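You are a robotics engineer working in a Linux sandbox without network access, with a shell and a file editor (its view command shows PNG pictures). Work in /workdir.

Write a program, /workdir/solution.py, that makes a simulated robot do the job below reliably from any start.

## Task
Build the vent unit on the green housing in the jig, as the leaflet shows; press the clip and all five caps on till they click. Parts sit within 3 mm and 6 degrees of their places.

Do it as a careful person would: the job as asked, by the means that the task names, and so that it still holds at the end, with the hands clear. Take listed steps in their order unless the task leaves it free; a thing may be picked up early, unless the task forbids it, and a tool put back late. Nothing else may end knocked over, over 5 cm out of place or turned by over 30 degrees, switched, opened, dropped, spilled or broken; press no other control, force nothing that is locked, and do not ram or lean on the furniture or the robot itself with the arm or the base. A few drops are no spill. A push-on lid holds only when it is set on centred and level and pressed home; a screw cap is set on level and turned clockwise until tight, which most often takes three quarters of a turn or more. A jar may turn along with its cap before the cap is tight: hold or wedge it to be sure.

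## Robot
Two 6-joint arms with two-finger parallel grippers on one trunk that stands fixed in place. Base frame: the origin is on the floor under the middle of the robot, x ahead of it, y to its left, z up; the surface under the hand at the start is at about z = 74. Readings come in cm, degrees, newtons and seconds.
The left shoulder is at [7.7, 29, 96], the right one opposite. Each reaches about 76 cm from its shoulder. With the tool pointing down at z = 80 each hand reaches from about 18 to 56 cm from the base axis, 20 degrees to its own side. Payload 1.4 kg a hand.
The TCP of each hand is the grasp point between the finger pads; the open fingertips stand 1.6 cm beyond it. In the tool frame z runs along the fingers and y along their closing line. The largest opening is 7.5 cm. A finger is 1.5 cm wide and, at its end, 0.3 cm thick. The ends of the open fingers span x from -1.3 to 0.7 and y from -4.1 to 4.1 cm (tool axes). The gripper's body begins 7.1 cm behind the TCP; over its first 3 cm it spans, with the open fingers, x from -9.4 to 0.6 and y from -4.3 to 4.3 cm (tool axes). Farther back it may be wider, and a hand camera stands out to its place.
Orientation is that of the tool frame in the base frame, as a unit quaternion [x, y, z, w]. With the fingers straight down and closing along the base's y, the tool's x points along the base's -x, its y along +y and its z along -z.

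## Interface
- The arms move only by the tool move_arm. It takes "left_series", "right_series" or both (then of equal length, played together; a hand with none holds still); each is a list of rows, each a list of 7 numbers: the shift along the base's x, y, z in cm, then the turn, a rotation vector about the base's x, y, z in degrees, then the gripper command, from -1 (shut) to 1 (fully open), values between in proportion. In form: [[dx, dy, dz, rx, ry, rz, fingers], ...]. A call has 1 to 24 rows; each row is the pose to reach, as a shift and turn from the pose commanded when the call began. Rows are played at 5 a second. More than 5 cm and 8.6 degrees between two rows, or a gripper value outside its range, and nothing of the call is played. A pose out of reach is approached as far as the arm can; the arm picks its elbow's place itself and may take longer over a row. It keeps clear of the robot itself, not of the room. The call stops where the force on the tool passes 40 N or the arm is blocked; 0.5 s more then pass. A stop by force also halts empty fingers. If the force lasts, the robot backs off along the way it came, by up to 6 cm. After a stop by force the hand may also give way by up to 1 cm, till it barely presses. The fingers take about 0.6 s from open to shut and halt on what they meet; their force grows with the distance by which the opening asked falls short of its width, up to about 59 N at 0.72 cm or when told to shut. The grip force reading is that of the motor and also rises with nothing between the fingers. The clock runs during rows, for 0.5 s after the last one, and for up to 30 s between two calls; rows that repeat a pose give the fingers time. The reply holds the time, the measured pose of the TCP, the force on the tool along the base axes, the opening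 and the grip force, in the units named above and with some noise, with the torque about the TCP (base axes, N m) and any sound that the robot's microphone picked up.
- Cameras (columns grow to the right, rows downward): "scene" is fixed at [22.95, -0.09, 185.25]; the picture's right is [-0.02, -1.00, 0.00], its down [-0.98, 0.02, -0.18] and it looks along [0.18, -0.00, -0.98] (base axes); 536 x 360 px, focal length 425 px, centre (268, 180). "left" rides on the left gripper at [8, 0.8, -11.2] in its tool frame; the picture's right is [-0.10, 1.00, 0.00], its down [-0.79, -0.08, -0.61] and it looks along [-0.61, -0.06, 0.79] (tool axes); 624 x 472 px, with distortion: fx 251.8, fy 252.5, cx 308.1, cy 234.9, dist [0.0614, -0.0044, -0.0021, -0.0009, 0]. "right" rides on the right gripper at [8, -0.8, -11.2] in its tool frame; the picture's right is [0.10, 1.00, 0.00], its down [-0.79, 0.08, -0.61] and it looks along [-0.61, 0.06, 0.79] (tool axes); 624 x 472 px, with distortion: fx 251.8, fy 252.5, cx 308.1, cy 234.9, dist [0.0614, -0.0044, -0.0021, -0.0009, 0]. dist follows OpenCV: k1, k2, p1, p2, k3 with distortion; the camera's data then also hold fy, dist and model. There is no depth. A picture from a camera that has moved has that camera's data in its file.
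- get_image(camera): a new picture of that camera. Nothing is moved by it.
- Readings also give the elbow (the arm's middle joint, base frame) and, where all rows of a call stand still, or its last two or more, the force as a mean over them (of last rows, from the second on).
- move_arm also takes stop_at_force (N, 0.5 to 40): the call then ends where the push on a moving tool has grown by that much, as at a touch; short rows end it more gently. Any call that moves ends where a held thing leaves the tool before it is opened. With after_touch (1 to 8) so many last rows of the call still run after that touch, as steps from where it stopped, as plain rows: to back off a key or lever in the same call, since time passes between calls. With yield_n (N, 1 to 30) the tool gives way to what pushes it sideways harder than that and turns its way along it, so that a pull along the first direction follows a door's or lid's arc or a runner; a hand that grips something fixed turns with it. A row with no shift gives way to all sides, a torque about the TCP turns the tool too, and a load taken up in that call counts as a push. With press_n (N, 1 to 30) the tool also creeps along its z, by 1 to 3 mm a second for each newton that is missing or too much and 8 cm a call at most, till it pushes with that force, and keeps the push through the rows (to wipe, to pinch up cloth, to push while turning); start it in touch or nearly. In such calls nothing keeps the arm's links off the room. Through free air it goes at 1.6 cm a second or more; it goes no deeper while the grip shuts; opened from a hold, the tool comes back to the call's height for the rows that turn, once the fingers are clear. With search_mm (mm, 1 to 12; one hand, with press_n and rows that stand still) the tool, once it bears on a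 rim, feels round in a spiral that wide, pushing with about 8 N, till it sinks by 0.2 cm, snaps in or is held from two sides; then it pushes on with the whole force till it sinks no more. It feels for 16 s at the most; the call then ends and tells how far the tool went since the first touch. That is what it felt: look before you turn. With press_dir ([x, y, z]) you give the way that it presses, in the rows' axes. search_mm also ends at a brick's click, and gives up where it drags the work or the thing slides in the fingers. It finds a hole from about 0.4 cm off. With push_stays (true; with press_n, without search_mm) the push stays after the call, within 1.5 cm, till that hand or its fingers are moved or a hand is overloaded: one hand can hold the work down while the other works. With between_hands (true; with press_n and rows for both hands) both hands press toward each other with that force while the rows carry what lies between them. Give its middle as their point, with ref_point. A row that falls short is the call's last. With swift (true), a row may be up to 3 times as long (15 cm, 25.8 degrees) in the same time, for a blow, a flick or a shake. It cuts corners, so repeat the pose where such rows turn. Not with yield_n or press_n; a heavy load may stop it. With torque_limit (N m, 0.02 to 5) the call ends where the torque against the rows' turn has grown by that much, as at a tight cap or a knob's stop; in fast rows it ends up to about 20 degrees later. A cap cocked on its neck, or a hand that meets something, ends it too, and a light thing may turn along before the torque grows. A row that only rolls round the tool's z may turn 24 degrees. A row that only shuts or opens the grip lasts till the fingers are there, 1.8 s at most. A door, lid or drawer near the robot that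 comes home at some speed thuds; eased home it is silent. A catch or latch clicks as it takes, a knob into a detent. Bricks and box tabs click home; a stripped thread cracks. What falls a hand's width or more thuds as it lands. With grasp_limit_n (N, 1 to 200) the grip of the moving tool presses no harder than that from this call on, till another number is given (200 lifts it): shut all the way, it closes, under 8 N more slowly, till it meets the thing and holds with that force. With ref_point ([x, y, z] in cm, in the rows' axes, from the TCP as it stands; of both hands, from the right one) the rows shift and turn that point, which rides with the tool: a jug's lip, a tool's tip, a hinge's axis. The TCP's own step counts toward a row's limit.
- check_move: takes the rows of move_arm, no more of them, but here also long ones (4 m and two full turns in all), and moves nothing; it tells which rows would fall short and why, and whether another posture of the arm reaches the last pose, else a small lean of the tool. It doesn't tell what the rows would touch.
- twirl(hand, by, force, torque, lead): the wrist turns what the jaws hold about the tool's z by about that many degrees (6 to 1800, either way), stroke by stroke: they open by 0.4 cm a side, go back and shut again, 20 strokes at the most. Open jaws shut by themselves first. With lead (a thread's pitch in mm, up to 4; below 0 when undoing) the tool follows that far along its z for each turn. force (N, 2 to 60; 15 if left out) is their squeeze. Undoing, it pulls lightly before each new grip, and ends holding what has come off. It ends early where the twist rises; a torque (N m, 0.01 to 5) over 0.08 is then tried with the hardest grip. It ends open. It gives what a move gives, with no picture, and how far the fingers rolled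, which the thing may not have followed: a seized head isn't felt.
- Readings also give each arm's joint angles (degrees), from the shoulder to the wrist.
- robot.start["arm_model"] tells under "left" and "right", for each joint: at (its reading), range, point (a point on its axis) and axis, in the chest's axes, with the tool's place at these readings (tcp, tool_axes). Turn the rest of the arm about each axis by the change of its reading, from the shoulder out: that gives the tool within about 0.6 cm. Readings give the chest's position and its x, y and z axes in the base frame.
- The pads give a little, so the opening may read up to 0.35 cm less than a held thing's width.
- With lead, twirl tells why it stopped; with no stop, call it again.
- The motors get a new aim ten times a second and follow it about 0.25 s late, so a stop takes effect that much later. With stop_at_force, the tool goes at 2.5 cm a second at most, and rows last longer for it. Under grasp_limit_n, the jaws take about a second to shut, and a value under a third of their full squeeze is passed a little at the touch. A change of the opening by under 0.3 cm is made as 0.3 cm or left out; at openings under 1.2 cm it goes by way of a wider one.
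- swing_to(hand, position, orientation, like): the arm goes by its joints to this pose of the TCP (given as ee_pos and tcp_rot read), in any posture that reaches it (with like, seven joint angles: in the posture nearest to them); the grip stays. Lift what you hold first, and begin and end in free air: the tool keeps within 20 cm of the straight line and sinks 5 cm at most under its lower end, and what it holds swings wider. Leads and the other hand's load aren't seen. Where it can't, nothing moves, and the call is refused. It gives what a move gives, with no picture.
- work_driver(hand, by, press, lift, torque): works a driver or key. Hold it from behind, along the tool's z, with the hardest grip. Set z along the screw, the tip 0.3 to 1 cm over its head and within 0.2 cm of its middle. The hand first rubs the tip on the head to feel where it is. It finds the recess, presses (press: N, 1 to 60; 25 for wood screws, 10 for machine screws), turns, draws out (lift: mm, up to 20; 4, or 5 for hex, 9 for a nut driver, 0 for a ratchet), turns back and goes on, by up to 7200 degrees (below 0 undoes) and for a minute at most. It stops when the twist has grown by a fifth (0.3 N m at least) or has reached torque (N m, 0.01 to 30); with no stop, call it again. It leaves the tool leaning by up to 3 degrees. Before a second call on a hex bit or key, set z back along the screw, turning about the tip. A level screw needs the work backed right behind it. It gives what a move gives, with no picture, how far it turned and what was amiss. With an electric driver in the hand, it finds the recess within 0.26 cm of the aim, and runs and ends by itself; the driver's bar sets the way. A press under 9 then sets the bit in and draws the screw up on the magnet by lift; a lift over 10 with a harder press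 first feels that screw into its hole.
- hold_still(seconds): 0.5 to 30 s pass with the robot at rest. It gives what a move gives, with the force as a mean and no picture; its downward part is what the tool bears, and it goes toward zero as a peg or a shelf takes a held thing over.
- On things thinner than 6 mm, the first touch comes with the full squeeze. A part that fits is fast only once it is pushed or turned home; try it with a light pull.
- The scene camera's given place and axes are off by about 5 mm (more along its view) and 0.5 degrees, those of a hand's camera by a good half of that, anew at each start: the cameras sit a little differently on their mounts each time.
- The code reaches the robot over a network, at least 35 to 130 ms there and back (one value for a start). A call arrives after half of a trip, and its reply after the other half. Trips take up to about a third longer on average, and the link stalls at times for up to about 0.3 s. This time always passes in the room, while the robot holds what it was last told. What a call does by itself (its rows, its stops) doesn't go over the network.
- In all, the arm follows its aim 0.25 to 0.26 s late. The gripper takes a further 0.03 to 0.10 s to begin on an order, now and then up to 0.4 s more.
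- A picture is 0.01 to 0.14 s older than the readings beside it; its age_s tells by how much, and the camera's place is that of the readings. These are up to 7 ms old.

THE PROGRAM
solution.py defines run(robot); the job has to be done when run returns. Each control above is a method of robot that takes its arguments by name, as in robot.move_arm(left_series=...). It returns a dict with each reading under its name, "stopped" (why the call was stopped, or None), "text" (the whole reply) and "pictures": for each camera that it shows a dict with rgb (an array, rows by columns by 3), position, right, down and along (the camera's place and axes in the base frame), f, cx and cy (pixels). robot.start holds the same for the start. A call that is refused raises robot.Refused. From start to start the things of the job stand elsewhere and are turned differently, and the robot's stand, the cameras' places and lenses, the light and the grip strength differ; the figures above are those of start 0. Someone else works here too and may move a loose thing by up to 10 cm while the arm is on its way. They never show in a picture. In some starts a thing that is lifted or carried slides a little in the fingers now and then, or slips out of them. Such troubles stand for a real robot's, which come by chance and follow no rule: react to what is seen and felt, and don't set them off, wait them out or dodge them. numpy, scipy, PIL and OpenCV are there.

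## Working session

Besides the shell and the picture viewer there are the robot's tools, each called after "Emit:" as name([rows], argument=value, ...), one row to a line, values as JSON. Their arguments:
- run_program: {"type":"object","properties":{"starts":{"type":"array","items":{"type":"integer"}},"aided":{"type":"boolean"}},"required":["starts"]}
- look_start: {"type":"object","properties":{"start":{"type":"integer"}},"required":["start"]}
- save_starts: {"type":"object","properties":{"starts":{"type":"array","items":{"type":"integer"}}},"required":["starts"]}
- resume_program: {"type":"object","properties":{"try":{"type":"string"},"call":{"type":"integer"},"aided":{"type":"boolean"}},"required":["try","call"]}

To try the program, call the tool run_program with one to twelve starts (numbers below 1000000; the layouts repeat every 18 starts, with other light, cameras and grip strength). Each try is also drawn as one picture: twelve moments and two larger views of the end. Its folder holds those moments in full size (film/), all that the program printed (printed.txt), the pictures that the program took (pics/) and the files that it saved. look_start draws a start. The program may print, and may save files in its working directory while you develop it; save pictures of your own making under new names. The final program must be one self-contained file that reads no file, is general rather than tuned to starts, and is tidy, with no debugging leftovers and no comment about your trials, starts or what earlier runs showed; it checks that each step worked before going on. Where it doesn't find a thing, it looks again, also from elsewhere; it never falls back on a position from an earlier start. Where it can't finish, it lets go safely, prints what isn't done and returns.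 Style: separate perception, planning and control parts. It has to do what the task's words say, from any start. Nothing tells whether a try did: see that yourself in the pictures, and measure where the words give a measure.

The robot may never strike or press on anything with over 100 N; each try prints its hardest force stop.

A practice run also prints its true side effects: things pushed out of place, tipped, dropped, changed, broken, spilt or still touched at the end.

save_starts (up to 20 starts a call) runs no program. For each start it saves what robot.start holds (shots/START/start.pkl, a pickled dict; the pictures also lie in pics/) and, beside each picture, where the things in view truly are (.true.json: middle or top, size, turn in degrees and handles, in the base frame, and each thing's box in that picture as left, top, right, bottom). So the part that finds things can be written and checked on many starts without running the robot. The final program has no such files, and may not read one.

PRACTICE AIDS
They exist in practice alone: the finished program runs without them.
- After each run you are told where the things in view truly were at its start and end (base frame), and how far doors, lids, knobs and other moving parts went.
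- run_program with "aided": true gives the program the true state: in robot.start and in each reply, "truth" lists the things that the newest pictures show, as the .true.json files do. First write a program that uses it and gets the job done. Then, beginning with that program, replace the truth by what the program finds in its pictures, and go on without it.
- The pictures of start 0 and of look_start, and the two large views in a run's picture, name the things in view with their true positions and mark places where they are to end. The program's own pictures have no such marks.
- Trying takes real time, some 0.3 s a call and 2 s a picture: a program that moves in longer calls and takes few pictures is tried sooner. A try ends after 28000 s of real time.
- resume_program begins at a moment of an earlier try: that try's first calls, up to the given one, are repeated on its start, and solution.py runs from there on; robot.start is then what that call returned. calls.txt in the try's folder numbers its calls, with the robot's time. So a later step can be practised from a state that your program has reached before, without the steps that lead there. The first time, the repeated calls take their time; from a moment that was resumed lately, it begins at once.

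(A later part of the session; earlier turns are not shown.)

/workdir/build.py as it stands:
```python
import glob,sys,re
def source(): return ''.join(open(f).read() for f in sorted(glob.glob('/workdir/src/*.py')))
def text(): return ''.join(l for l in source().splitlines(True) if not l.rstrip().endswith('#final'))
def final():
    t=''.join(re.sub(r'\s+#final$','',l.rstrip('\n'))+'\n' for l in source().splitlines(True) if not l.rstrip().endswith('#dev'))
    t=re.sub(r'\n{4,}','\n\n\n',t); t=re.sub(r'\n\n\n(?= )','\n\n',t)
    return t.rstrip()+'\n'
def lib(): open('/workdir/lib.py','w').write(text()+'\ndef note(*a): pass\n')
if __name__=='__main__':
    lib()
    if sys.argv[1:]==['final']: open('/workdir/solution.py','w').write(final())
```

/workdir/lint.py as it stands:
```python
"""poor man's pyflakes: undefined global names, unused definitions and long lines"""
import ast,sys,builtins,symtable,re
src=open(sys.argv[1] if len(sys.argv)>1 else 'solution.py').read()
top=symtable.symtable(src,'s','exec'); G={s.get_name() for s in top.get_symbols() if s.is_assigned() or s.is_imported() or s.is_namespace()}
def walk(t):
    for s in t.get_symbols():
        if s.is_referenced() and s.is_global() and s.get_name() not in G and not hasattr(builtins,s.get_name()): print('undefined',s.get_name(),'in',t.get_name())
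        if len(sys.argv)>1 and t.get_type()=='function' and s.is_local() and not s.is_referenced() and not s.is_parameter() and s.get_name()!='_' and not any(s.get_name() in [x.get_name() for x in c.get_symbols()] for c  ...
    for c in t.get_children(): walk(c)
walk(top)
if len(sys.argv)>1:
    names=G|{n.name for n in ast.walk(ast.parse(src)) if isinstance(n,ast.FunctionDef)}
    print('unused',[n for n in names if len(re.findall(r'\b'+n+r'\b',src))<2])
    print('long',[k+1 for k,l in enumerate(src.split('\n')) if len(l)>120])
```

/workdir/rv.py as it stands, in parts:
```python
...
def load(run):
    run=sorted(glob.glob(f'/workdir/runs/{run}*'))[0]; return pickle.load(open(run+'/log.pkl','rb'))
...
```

```bash
cd /workdir && cat src/e_plan.py
```

```text
# ======================================================================================
# Planning: grasps, views and ways
# ======================================================================================

LEANS = (-14, 0, 7, 14, 21, 27, 32, 37, 42, 46, 50, 53)
# To turn a fallen part over, a hand leans as far as the table lets it, either way.
WIDE_LEANS = (-33, -27, -21) + LEANS
TRAVEL = 8.0
MARGIN = 2.5
DRAG_OPENING, DRAG_LENGTH = 4.0, 4.5
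# Where two hands may meet: the share of the way from the giver's foot to the taker's, how far ahead, how high.
MEETING_POINTS = ((0.75, 38, 18), (0.65, 35, 20), (0.8, 28, 18))

# The move of a part to a place; seat is None where that place is on the table.
Transfer = namedtuple("Transfer", "cost part arm grasp place seat")
# A fingertip's touch on a part, as the tool's pose about the part's place, and the pull that follows.
Drag = namedtuple("Drag", "cost part arm touch tip pull")
# The two transfers by which one hand holds a filter up, and the other takes it on to its seat.
Handover = namedtuple("Handover", "cost first second")
cost_of = attrgetter("cost")


def hand_axes(yaw, lean):
    """The tool's axes when it points down, leant by so much toward a heading."""
    return turn([0, 0, yaw]) @ turn([0, -lean, 0]) @ np.diag([-1.0, 1.0, -1.0])


def grasp_of(kind, yaw, lean, along=0.0):
    """The tool's pose in the axes of the part that it holds."""
    axes = hand_axes(0, lean)
    pad = axes @ [0.6 * np.sin(np.radians(lean)) - 0.05, 0, TIP]
    lowest = min(axes[2] @ [x, 0, TIP] for x in FINGER_SECTIONS[0][1:3])
    return flat_pose([0, 0, 0], yaw) @ pose([along - pad[0], 0, kind.tips - lowest], axes)


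@lru_cache(maxsize=None)
def grasps_of(kind):
    """A row of grasps, all round the part, for each way of holding it; and what speaks against each row."""
    alongs = {FILTER: (0, -1.5, -3), FLAT_FILTER: (0, -1.5, 1.5, -3, 3)}.get(kind, (0,))
    yaws = (0, 180) if kind.period == 180 else range(0, 360, 10)
    ways = list(itertools.product(LEANS, alongs))
    grasps = np.array([[grasp_of(kind, yaw, lean, along) for yaw in yaws] for lean, along in ways])
    return grasps, np.array([(lean / 18) ** 2 + (along / 3) ** 2 for lean, along in ways])


@lru_cache(maxsize=None)
def hand_bounds(opening):
    """The planes that bound each piece of a hand, with room round its body and its camera, and all its corners."""
    blocks = hand_shape(opening).blocks + [CAMERA_BODY]
    planes = np.array([np.resize(b.planes, (8, 4)) - [0, 0, 0, 0.5 * (b.stuff == ANY)] for b in blocks], np.float32)
    return planes, np.vstack([b.corners for b in blocks])


class Obstacles:
    """Points on the things that a hand must not meet.  Walls are known only roughly, and are given more room."""

    def __init__(self, bench, without=None):
        self.things = bench.things(without)
        points = np.vstack([apply(T, shape.rows[:, :3]) for shape, T in self.things])
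        points = points[np.unique((points / 0.35).round(), axis=0, return_index=True)[1]]
        points = points[points[:, 2] > 0.1]
        self.points = np.vstack([points, bench.walls]).astype(np.float32)
        self.room = np.r_[np.zeros(len(points)), np.full(len(bench.walls), 2.0)]

    def room_at(self, place):
        """How far the nearest thing is from a place on the table."""
        return np.linalg.norm(self.points[:, :2] - place[:2], axis=1).min()

    def tops(self, points):
        """The height of what is under, or over, each of these points."""
        eye = 1000 * UP
        rays = unit(np.reshape(points, (-1, 3)) - eye)
        return np.maximum(eye[2] + cast(self.things, eye, rays)[0] * rays[:, 2], 0).reshape(np.shape(points)[:-1])

    def clearance(self, tool, opening):
        """How far a hand stays from all things, and all but its fingertips from the table."""
        planes, corners = hand_bounds(opening)
        points = apply(inverse(tool), self.points).astype(np.float32)
        near = np.all((points > [-14, -11, -24]) & (points < [14, 11, 5]), axis=1)
        gaps = (planes[..., :3] @ points[near].T + planes[..., 3:]).max(1)
        gaps = np.maximum(gaps - self.room[near], gaps / 4)
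        return min(gaps.min(initial=3.0), apply(tool, corners[corners[:, 2] < -4])[:, 2].min() - 0.1)


def fingertips(opening):
    _, front, back, inner, outer = FINGER_SECTIONS[0]
    return np.array([(x, side * (opening / 2 + y), TIP) for x in (front + 0.1, back - 0.1) for side in (-1, 1)
                     for y in (inner, outer + 0.1)])


def effort(arm, tools, obstacles, opening, spare_bend=0.5):
    """How awkward each of these poses is for an arm; infinite where it can't have them with some bend to spare."""
    flat = tools.reshape(-1, 4, 4)
    costs = np.full(len(flat), np.inf)
    outward = heading_of(flat[:, :3, 3] - arm.foot())
    twist = wrap(heading_of(-flat[:, :3, 0]) - outward)
    tips = fingertips(opening) @ flat[:, :3, :3].transpose(0, 2, 1) + flat[:, None, :3, 3]
    tried = np.flatnonzero((np.abs(twist) < 112) & (tips[..., 2] > obstacles.tops(tips)).all(1))
    joints, misses = arm.solve(np.array([flat[tried], flat[tried] + pose(5 * UP) - np.eye(4)]), margin=MARGIN)
    slack, bends = arm.chain.slack(joints).min(0), arm.chain.bend(joints).min(0)
    for k, miss, room, bend in zip(tried, misses.max(0), slack, bends):
        spare = bend - LEAST_BEND
        gap = obstacles.clearance(flat[k], opening) if miss < 0.05 and room > 1.5 and spare > spare_bend else 0
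        if gap > 0.1:
            costs[k] = 4 / room + 6 / spare + (30 / bend) ** 2 + 0.5 / min(gap, 1.5) + (twist[k] / 70) ** 2
    return costs.reshape(tools.shape[:-2])


def open_for(part):
    """How wide the fingers are when they come to a part."""
    return part.kind.width + (1.3 if part.fallen else 2.0)


def open_after(kind):
    """How wide the fingers are when they leave a part."""
    return kind.width + 0.9


def pick_efforts(arm, part, obstacles, spare_bend=0.5):
    return effort(arm, part.pose @ grasps_of(part.kind)[0], obstacles, open_for(part), spare_bend)


def put_efforts(arm, kind, place, obstacles):
    return effort(arm, place @ grasps_of(kind)[0], obstacles, open_after(kind))


def best_transfer(part, arm, picks, puts, target, seat=None):
    """The best grasp for taking a part and setting it on a target, turned in any way that looks the same."""
    grasps, drawbacks = grasps_of(part.kind)
    count = grasps.shape[1]
    steps = range(0, count, max(count * part.kind.period // 360, 1))
    costs = np.array([picks + np.roll(puts, -step, 1) for step in steps]) + drawbacks[:, None]
    step, way, yaw = np.unravel_index(costs.argmin(), costs.shape)
    place = target @ flat_pose([0, 0, 0], steps[step] * 360 / count)
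    return Transfer(costs.min(), part, arm, grasps[way, yaw], place, seat)


def approaches_to(seat):
    """Poses at which a part can be let go for a seat, and what speaks against each.

    A damper slides the last bit down its pin.  A filter may go in tilted, and then drops into its slot.
    """
    if seat.kind is DAMPER:
        return [(seat.pose, 0.0), (shifted(seat.pose, 0.5 * UP), 1.0), (shifted(seat.pose, UP), 1.5)]
    if seat.kind is not FILTER:
        return [(seat.pose, 0.0)]
    options = [(seat.pose, 0.0)]
    for tilt in (6, 10, 14, 18, 22, 26):
        sine, cosine = np.sin(np.radians(tilt)), np.cos(np.radians(tilt))
        depth = min((SLOT_WIDTH * cosine - FILTER.width * (1 - sine ** 2 / 2)) / sine, 1.6)
        options.append((seat.pose @ pose((seat.entry - FLOOR - depth) * UP, turn([tilt, 0, 0])), 1 + (tilt / 8) ** 2))
    return options


def spiral(radius, twist):
    """Small moves of a part round its place, by which it finds its pins."""
    shares = np.r_[0, np.linspace(0.4, 1, 19), 0.8, 0.5, 0.25, 0]
    angles = np.radians(60) * np.arange(len(shares))
    return [flat_pose(share * radius * np.array([np.cos(angle), np.sin(angle), 0]), share * twist * np.sin(0.7 * angle))
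            for share, angle in zip(shares, angles)]


def slot_strokes(end):
    """Moves of a filter whose one end (1 or -1) is dipped into its slot.

    That end is wiggled in and drawn to the slot's back, where the other end fits; then the filter is levelled.
    """
    moves = []
    for k in range(44):
        along = np.interp(k, (15, 28, 39, 43), (-0.25, 0.9, 0.9, 0))
        dip = np.interp(k, (31, 39), (4, 0))
        across = np.interp(k, (0, 14, 18, 39, 43), (0.25, 0.5, 0.35, 0.35, 0)) * np.sin(k * np.pi / 4)
        twist = np.interp(k, (15, 20, 39, 43), (0, 2, 2, 0)) * np.sin(k * np.pi / 3)
        moves.append(pose([end * along, across, 0], turn([0, end * dip, twist])))
    return moves


def searches_for(kind, toward_camera):
    """How a part is first held over its place, and the moves by which it then finds its way in."""
    if kind is FILTER:
        near, far = (slot_strokes(end * np.sign(toward_camera[0])) for end in (1, -1))
        return near[0], [near, far, spiral(0.7, 1.5)]
    return np.eye(4), [spiral(radius, 1.5 * bool(kind.period)) for radius in (0.45, 0.7)]


def swung(tool, shift):
    """The tool turned about the wrist, so that the fingertips move aside by about this much."""
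    axes = turn(np.degrees(np.cross(tool[:3, 2], shift) / 20)) @ tool[:3, :3]
    return pose(apply(tool, -20 * UP), axes) @ pose(20 * UP)


def free_spots(arms, bench, part, count=6):
    """A few places on the table, near the jig and handy for both arms, where a part can be set down."""
    obstacles, radius = Obstacles(bench, part), part.kind.radius
    spots = [np.array([x, y, 0.0]) for x in range(-18, 7, 3) for y in range(-24, 25, 3)]
    spots = [spot for spot in spots if obstacles.room_at(spot) > radius + 2.8 and bench.is_table(spot, radius + 1.5)]
    spots.sort(key=lambda spot: sum(np.square(spot - arm.foot())[:2].sum() for arm in arms))
    return [pose(spot) for spot in spots[::3][:count]]


def resting_place(arms, bench, part):
    """Where a part that has been taken can be put back."""
    if not part.fallen or part.kind is FLAT_FILTER:
        return part.pose
    if part.kind is not FILTER:
        return [*free_spots(arms, bench, part), level(part.pose, part.pose[2, 3])][0] @ pose(axes=part.pose[:3, :3])
    slots = [slot for slot in filter_places(bench.rack)
             if all(other is part or gap_between(slot, other.pose) > 2 for other in bench.loose)]
    return slots[0] @ flat_pose([0, 0, 0], 180 * (slots[0][:3, 0] @ part.pose[:3, 0] < 0))


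def seat_efforts(arms, seat, obstacles):
    """For each arm and each approach to a seat: the arm, its efforts and the pose at which it lets go."""
    return [(arm, put_efforts(arm, seat.kind, target, obstacles) + drawback, target)
            for arm in arms for target, drawback in approaches_to(seat)]


def best_to_seat(part, picks, puts, seat):
    return min((best_transfer(part, arm, picks[arm], *put, seat) for arm, *put in puts), key=cost_of)


def feasible(options):
    """The cheapest of these moves; None if none can be made."""
    return min((option for option in options if np.isfinite(option.cost)), key=cost_of, default=None)


def plan_transfer(arms, bench, seat, parts, spare_bend=0.5):
    """One of these parts goes to a seat, or else to a spot from where that is easier; None if none can."""
    around = {part: Obstacles(bench, part) for part in parts}
    picks = {part: {arm: pick_efforts(arm, part, around[part], spare_bend) for arm in arms} for part in parts}
    puts = seat_efforts(arms, seat, around[parts[0]])
    best = min((best_to_seat(part, picks[part], puts, seat) for part in parts), key=cost_of)
    limit = best.cost - 1.5
    if best.cost > 5.5 and seat.kind is not FILTER:
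        part = min(parts, key=lambda part: min(costs.min() for costs in picks[part].values()))
        for spot in free_spots(arms, bench, part):
            there = {arm: pick_efforts(arm, Part(part.kind, spot), around[part], spare_bend) for arm in arms}
            first = min((best_transfer(part, arm, picks[part][arm], there[arm], spot) for arm in arms), key=cost_of)
            cost = 0.3 * first.cost + best_to_seat(part, there, puts, seat).cost
            if cost < limit:
                best, limit = first, cost
    return feasible([best])


def landing_costs(kind, axes):
    """What speaks against letting go of a round part whose axis points these ways; it falls to the nearest rest."""
    tilts = np.degrees(np.arccos(np.clip(np.abs(axes[..., 2]) if kind is DAMPER else axes[..., 2], -1, 1)))
    rest, off = (tilts / 90).round(), np.abs(wrap(tilts, 90))
    return np.where(off < np.where(rest == 1, 16, 30), 30 * rest + (off / 10) ** 2, np.inf)


def plan_righting(arms, bench, part):
    """A fallen round part is taken across its axis, and set down on the table as near to upright as can be.

    If it can only be laid on its side, it is laid where the hand can lean far enough to take it once more.
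    The fingers keep off the bush's flange.
    """
    kind, obstacles, axis = part.kind, Obstacles(bench, part), part.pose[:3, 2]
    grasps = np.array([[grasp_of(kind, yaw, lean) for yaw in range(0, 360, 15)] for lean in WIDE_LEANS])
    grip = apply(part.pose, max(kind.height / 2, kind.height - 0.7) * UP)
    under = flat_pose(grip - (kind.tips + 0.2 + 0.35 * np.linalg.norm(axis[:2])) * UP, heading_of(axis))
    held = axis @ (under @ grasps)[..., :3, :3]
    axes = np.einsum("pij,lyj->lypi", grasps[:, 0, :3, :3], held)
    options = []
    for arm in arms:
        picks = effort(arm, under @ grasps, obstacles, open_for(part)) + (held[..., 1] / 0.1) ** 2
        if kind is BUSH:
            picks += 60 * np.isinf(effort(arm, under @ grasps, Obstacles(bench), kind.width + 0.5))
        picks[np.abs(held[..., 1]) > 0.6] = np.inf
        for spot in free_spots(arms, bench, part, 9) if np.isfinite(picks.min()) else []:
            puts = effort(arm, shifted(spot, 0.2 * UP) @ grasps, obstacles, open_for(part))
            again = np.minimum(np.where(axes[..., :1] > 0, puts[:2].min(0), puts[-3:].min(0)), 20)
            costs = (picks[..., None] + landing_costs(kind, axes))[..., None] + puts
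            costs += again * (np.abs(axes[..., 2:]) < 0.5)
            best = np.unravel_index(costs.argmin(), costs.shape)
            grasp = inverse(part.pose) @ under @ grasps[best[:2]]
            place = spot @ grasps[best[2:]] @ inverse(grasp)
            place = shifted(place, -kind.shape.lowest(place) * UP)
            options.append(Transfer(costs.min(), part, arm, grasp, place, None))
    return feasible(options)


def plan_handover(arms, bench, seat, part):
    """A filter that lies flat is taken by the edges of one end and held up, for the other hand to take by its faces."""
    obstacles, options = Obstacles(bench, part), []
    for giver, taker in (arms, arms[::-1]):
        picks = pick_efforts(giver, part, obstacles)
        puts = seat_efforts([taker], seat, obstacles) if np.isfinite(picks.min()) else []
        across = (taker.foot() - giver.foot()) * [1, 1, 0]
        forward = unit(np.cross(across, UP) * np.sign(across[1]))
        for (share, ahead, height), yaw in itertools.product(MEETING_POINTS, (-30, 0, 30)) if puts else []:
            point = giver.foot() * [1, 1, 0] + share * across + ahead * forward + height * UP
            shown = Part(FILTER, flat_pose(point, heading_of(point - giver.foot()) - 90 + yaw), fallen=True)
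            flat = shown.pose @ inverse(LAID)
            ends = grasps_of(FLAT_FILTER)[0][..., 0, 3] * np.sign(flat[:3, 0] @ (point - taker.foot()))
            holds = np.where(ends > 2.2, put_efforts(giver, FLAT_FILTER, flat, obstacles), np.inf)
            first = best_transfer(part, giver, picks, holds, flat)
            if np.isfinite(first.cost):
                meeting = copy(bench)
                meeting.hands = [(hand_shape(FLAT_FILTER.width), first.place @ first.grasp)]
                second = best_to_seat(shown, {taker: pick_efforts(taker, shown, Obstacles(meeting, part))}, puts, seat)
                options.append(Handover(first.cost + second.cost, first, second))
    return feasible(options)


def plan_relaying(arms, bench, part):
    """A filter that lies flat is laid down elsewhere, where both hands can take it well."""
    obstacles, options = Obstacles(bench, part), []
    picks = {arm: pick_efforts(arm, part, obstacles) for arm in arms}
    for spot in free_spots(arms, bench, part):
        there = {arm: pick_efforts(arm, Part(part.kind, spot), obstacles) for arm in arms}
        later = sum(min(costs.min(), 20) for costs in there.values())
        options += [best_transfer(part, arm, picks[arm] + later, there[arm], spot) for arm in arms]
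    return feasible(options)


def plan_drag(arms, bench, part):
    """How a part beyond any grasp is drawn nearer; None if it can't be.

    A hand reaches farther when it lies on its side.  Its lower fingertip is laid on the part's far edge.
    """
    kind, obstacles, options = part.kind, Obstacles(bench, part), []
    for arm, lean, side in itertools.product(arms, range(56, 76, 3), (-1, 1)):
        outward = flat_pose([0, 0, 0], heading_of(part.pose[:3, 3] - arm.foot()))
        tip = np.array([0, side * (DRAG_OPENING / 2 + FINGER_SECTIONS[0][4]), TIP])
        axes = hand_axes(0, lean) @ turn([0, 0, -90 * side])
        touch = outward @ pose([kind.width / 2, 0, kind.height], axes) @ pose(-tip)
        tool = shifted(touch, part.pose[:3, 3])
        pull = -DRAG_LENGTH * outward[:3, 0]
        way = np.array([shifted(tool, share * pull) for share in (0, 0.5, 1)])
        cost = effort(arm, way, obstacles, DRAG_OPENING).max() + lean / 4
        room = min(obstacles.room_at(part.pose[:3, 3] + share * pull) for share in (0.5, 1)) - kind.radius
        if kind is not FILTER and room > 0.3 and lowest_point(tool, DRAG_OPENING) > 0.3:
            options.append(Drag(cost, part, arm, touch, tip, pull))
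    return feasible(options)


def plan_move(arms, bench, seat):
    """The next move for a seat.

    A fallen part comes first.  A part is rather drawn nearer than taken at the very end of an arm's reach.
    """
    parts = bench.loose_of(seat.kind)
    fallen = next((part for part in parts if part.fallen), None)
    if fallen is None:
        return (plan_transfer(arms, bench, seat, parts, 8) or plan_drag(arms, bench, parts[0])
                or plan_transfer(arms, bench, seat, parts))
    if fallen.kind is FLAT_FILTER:
        return plan_handover(arms, bench, seat, fallen) or plan_relaying(arms, bench, fallen)
    return plan_transfer(arms, bench, seat, [fallen]) if fallen.kind.period else plan_righting(arms, bench, fallen)


def plan_view(arm, obstacles, point, distance, lean, twist=0.0):
    """Joint angles at which a hand's camera has a point in plain view under its fingers; None if there are none."""
    outward = heading_of(point - arm.foot())
    sight = unit([-0.3, 0, 1])
    options = itertools.product((0, 8, -8, 16, -16, 24, 32), (0, 4, 8), (twist, twist / 2, 0))
    for more_lean, farther, yaw in sorted(options, key=lambda o: abs(o[0]) + o[1] + abs(o[2] - twist)):
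        axes = hand_axes(outward + yaw, lean + more_lean)
        tool = pose(point - axes @ ((distance + farther) * sight + arm.mount[:3, 3]), axes)
        joints, miss = arm.solve(tool, margin=2 * MARGIN)
        reached = miss < 0.05 and arm.chain.slack(joints) > MARGIN and arm.chain.bend(joints) > LEAST_BEND + 5
        if reached and lowest_point(tool, arm.opening) > TRAVEL and obstacles.clearance(tool, WIDEST) > 1.5:
            return joints
    return None


def lowest_point(tool, opening, load=None):
    """The height of the lowest point of a hand and of the part that it holds, whose pose is in the tool's axes."""
    points = hand_bounds(round(opening, 1))[1]
    if load is not None:
        points = np.vstack([points, apply(load.pose, load.kind.shape.rows[::3, :3])])
    return apply(tool, points)[:, 2].min()


def straight_way(arm, start, tool):
    """Joint angles along a straight line from where these joint angles hold the tool to another pose."""
    begin = arm.tool_at(start)
    step = step_between(begin, tool)
    count = int(np.linalg.norm(step[:3]) + np.linalg.norm(step[3:]) / 3) + 1
    return arm.solve(np.array([nudged(begin, step * k / count) for k in range(1, count + 1)]), start, 0.6)[0]


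def plan_way(arm, obstacles, goal, load=None):
    """Joint angles that lead up, across over everything, and down to the goal's joint angles."""
    ways = []
    for higher, back in ((0, 0), (2, 0), (2, 6), (6, 12), (12, 12)):
        ends = []
        for joints in (arm.joints, goal):
            tool = arm.tool_at(joints)
            rise = max(TRAVEL + higher - lowest_point(tool, arm.opening, load), 0)
            ends.append(np.vstack([joints, straight_way(arm, joints, shifted(tool, rise * UP))]))
        across = np.linspace(ends[0][-1], ends[1][-1], 13)[1:-1]
        tools = np.array([arm.tool_at(joints) for joints in across])
        for tool, share in zip(tools, np.sin(np.linspace(0, np.pi, 13)[1:-1])):
            tool[:3, 3] += back * share * unit((arm.foot() - tool[:3, 3]) * [1, 1, 0])
            tool[2, 3] += max(TRAVEL + higher - lowest_point(tool, arm.opening, load), 0)
        across = np.array([arm.solve(tool, seed, MARGIN)[0] for tool, seed in zip(tools, across)])
        gap = min(obstacles.clearance(arm.tool_at(joints), round(arm.opening, 1)) for joints in across)
        ways.append((gap, np.vstack([ends[0], across, ends[1][::-1]])))
        if gap > 0.5:
            break
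    return max(ways, key=lambda way: way[0])[1]


def timed(chain, way, pace):
    """Rows of joint angles along a way, evenly spaced, that set off and arrive gently."""
    tools = chain.forward(way)
    turns = Rotation.from_matrix(tools[1:, :3, :3] @ tools[:-1, :3, :3].transpose(0, 2, 1)).magnitude()
    lengths = np.max([np.abs(np.diff(way, axis=0)[:, :3]).max(1) / 4.5, np.abs(np.diff(way, axis=0)).max(1) / 7,
                      np.linalg.norm(np.diff(tools[:, :3, 3], axis=0), axis=1) / 3.8, np.degrees(turns) / 7], 0)
    marks = np.r_[0, np.cumsum(lengths + 1e-6)] / pace
    for count in itertools.count(1):
        speeds = np.minimum(1, np.minimum(np.arange(count) + 1, count - np.arange(count)) / 3)
        if speeds.sum() >= marks[-1]:
            break
    at = np.cumsum(speeds) / speeds.sum() * marks[-1]
    return np.stack([np.interp(at, marks, angles) for angles in way.T], 1)
```

View /workdir/runs/043_start237/film.png

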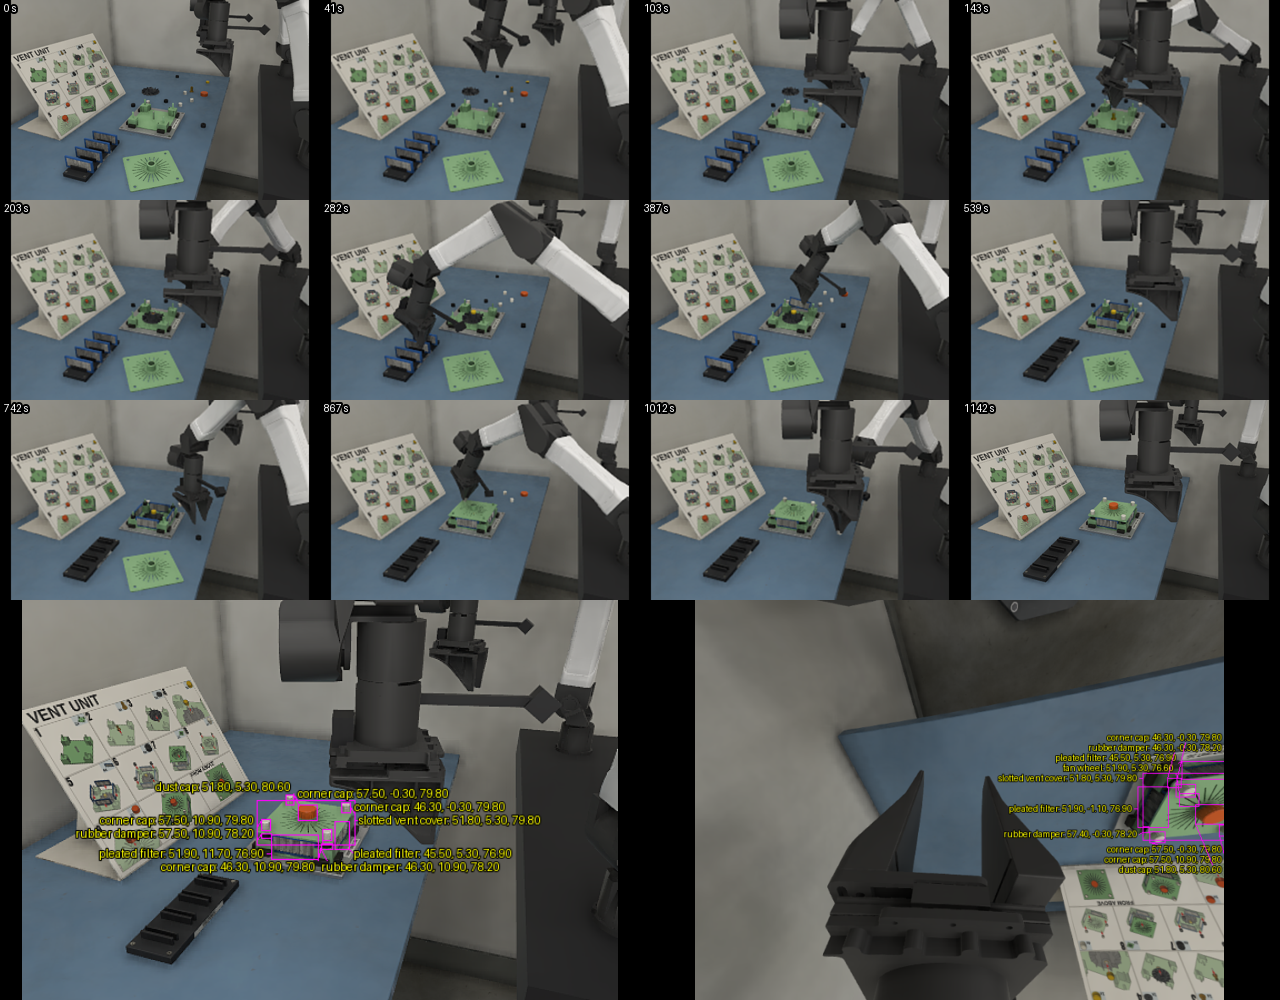

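```bash
cd /workdir && cp solution.py /tmp/dev_solution.py && python3 build.py final && python3 lint.py solution.py | grep -v "unused local"; wc solution.py; grep -n "note(\|#dev\|#final\|print(" solution.py; awk 'length>120' solution.py | head; ls runs/043_start237 runs/043_start237/film
```

```text
unused []
long []
  2292  13935 114468 solution.py
2266:                print("Beginning this step anew:", trouble)
2289:        print("Stopping:", why)
2292:    print("Not fitted: " + ", ".join(left) if left else "The vent unit is built; the clip and all five caps clicked.")
runs/043_start237:
calls.txt
fault.txt
film
film.png
log.pkl
notes.txt
pics
printed.txt
solution.py

runs/043_start237/film:
00_0s.png
01_41s.png
02_103s.png
03_143s.png
04_203s.png
05_282s.png
06_387s.png
07_539s.png
08_742s.png
09_867s.png
10_1012s.png
11_1142s.png
```

```bash
cd /workdir && cat > t61.py <<'EOF'
import pickle,glob,sys,numpy as np
for d in sorted(glob.glob(f'runs/{sys.argv[1]}*')):
    D=pickle.load(open(d+'/log.pkl','rb'))
    last={}; H=None
    for v in D['views']:
        T=v['truth']
        if not T: continue
        T=T['things'] if isinstance(T,dict) else T
        for t in T:
            if t['name']=='vent housing': H=np.array(t['centre'])
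        if H is None: continue
        for t in T:
            c=np.array(t['centre'])-[H[0],H[1],0]
            if np.abs(c[:2]).max()<8 and t['name']!='vent housing':
                last[t['name'],tuple(np.round(c[:2]/5.6).astype(int))]=(c,t,v['n'])
    Z={'brass bush':76.4,'fan wheel':76.6,'spindle clip':78.2,'pleated filter':76.9,'rubber damper':78.2,'slotted vent cover':79.8,'corner cap':79.8,'dust cap':80.6}
    w={}
    for (n,k),(c,t,i) in last.items():
        if n not in Z: continue
        e=c-np.r_[np.array(k)*(6.3 if 'filter' in n else 5.6),Z[n]]
        w.setdefault(n,[]).append(np.linalg.norm(e))
    print(d[5:],' '.join('%s:%d/%.2f'%(n.split()[-1],len(e),max(e)) for n,e in w.items()))
print(t)
EOF
python3 t61.py 043
```

```text
043_start230 wheel:1/0.10 filter:4/0.14 damper:4/0.10 clip:1/0.00 cover:1/0.00 cap:4/0.00 cap:1/1.80
043_start231 bush:1/0.10 wheel:1/0.10 clip:1/0.00 filter:4/0.14 damper:4/0.10 cover:1/0.10 cap:4/0.00
043_start232 bush:1/0.10 wheel:1/0.10 clip:1/0.00 filter:4/0.14 damper:4/0.14 cover:1/0.10 cap:4/0.14
043_start233 bush:1/0.00 wheel:1/0.00 clip:1/0.00 filter:4/0.10 damper:4/0.10 cover:1/0.00 cap:4/0.00 cap:1/1.80
043_start234 bush:1/0.00 wheel:1/0.10 clip:1/0.00 filter:4/0.10 damper:4/0.10 cover:1/0.00 cap:4/0.00 cap:1/1.60
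043_start235 bush:1/0.00 wheel:1/0.10 clip:1/0.00 filter:4/0.14 damper:4/0.00 cover:1/0.10 cap:4/0.10 cap:1/1.71
043_start237 
043_start238 bush:1/0.00 wheel:1/0.00 clip:1/0.00 filter:4/0.14 damper:4/0.10 cover:1/0.14 cap:4/0.14 cap:1/1.70
043_start240 bush:1/0.10 wheel:1/0.10 clip:1/0.10 filter:4/0.14 damper:4/0.10 cover:1/0.10 cap:4/0.10 cap:1/1.81
043_start241 
043_start243 wheel:1/0.14 bush:1/0.00 clip:1/0.00 filter:4/0.10 damper:4/0.00 cover:1/0.00 cap:4/0.00 cap:1/1.70
043_start245 bush:1/0.10 wheel:1/0.10 clip:1/0.00 filter:4/0.14 damper:4/0.10 cover:1/0.10 cap:4/0.00
{'name': 'corner cap', 'centre': [46.2, 10.9, 79.8], 'size': [1.6, 1.6, 1.4], 'yaw': 44.0, 'tilt': 0, 'foot_top_z': [79.1, 80.5]}
```

```bash
cd /workdir && cp -r src src_bak4 && cp solution.py cand2.py && python3 -c "import solution" && md5sum solution.py
```

```text
75e687179c07509a01dca3f3738b8cee  solution.py
```

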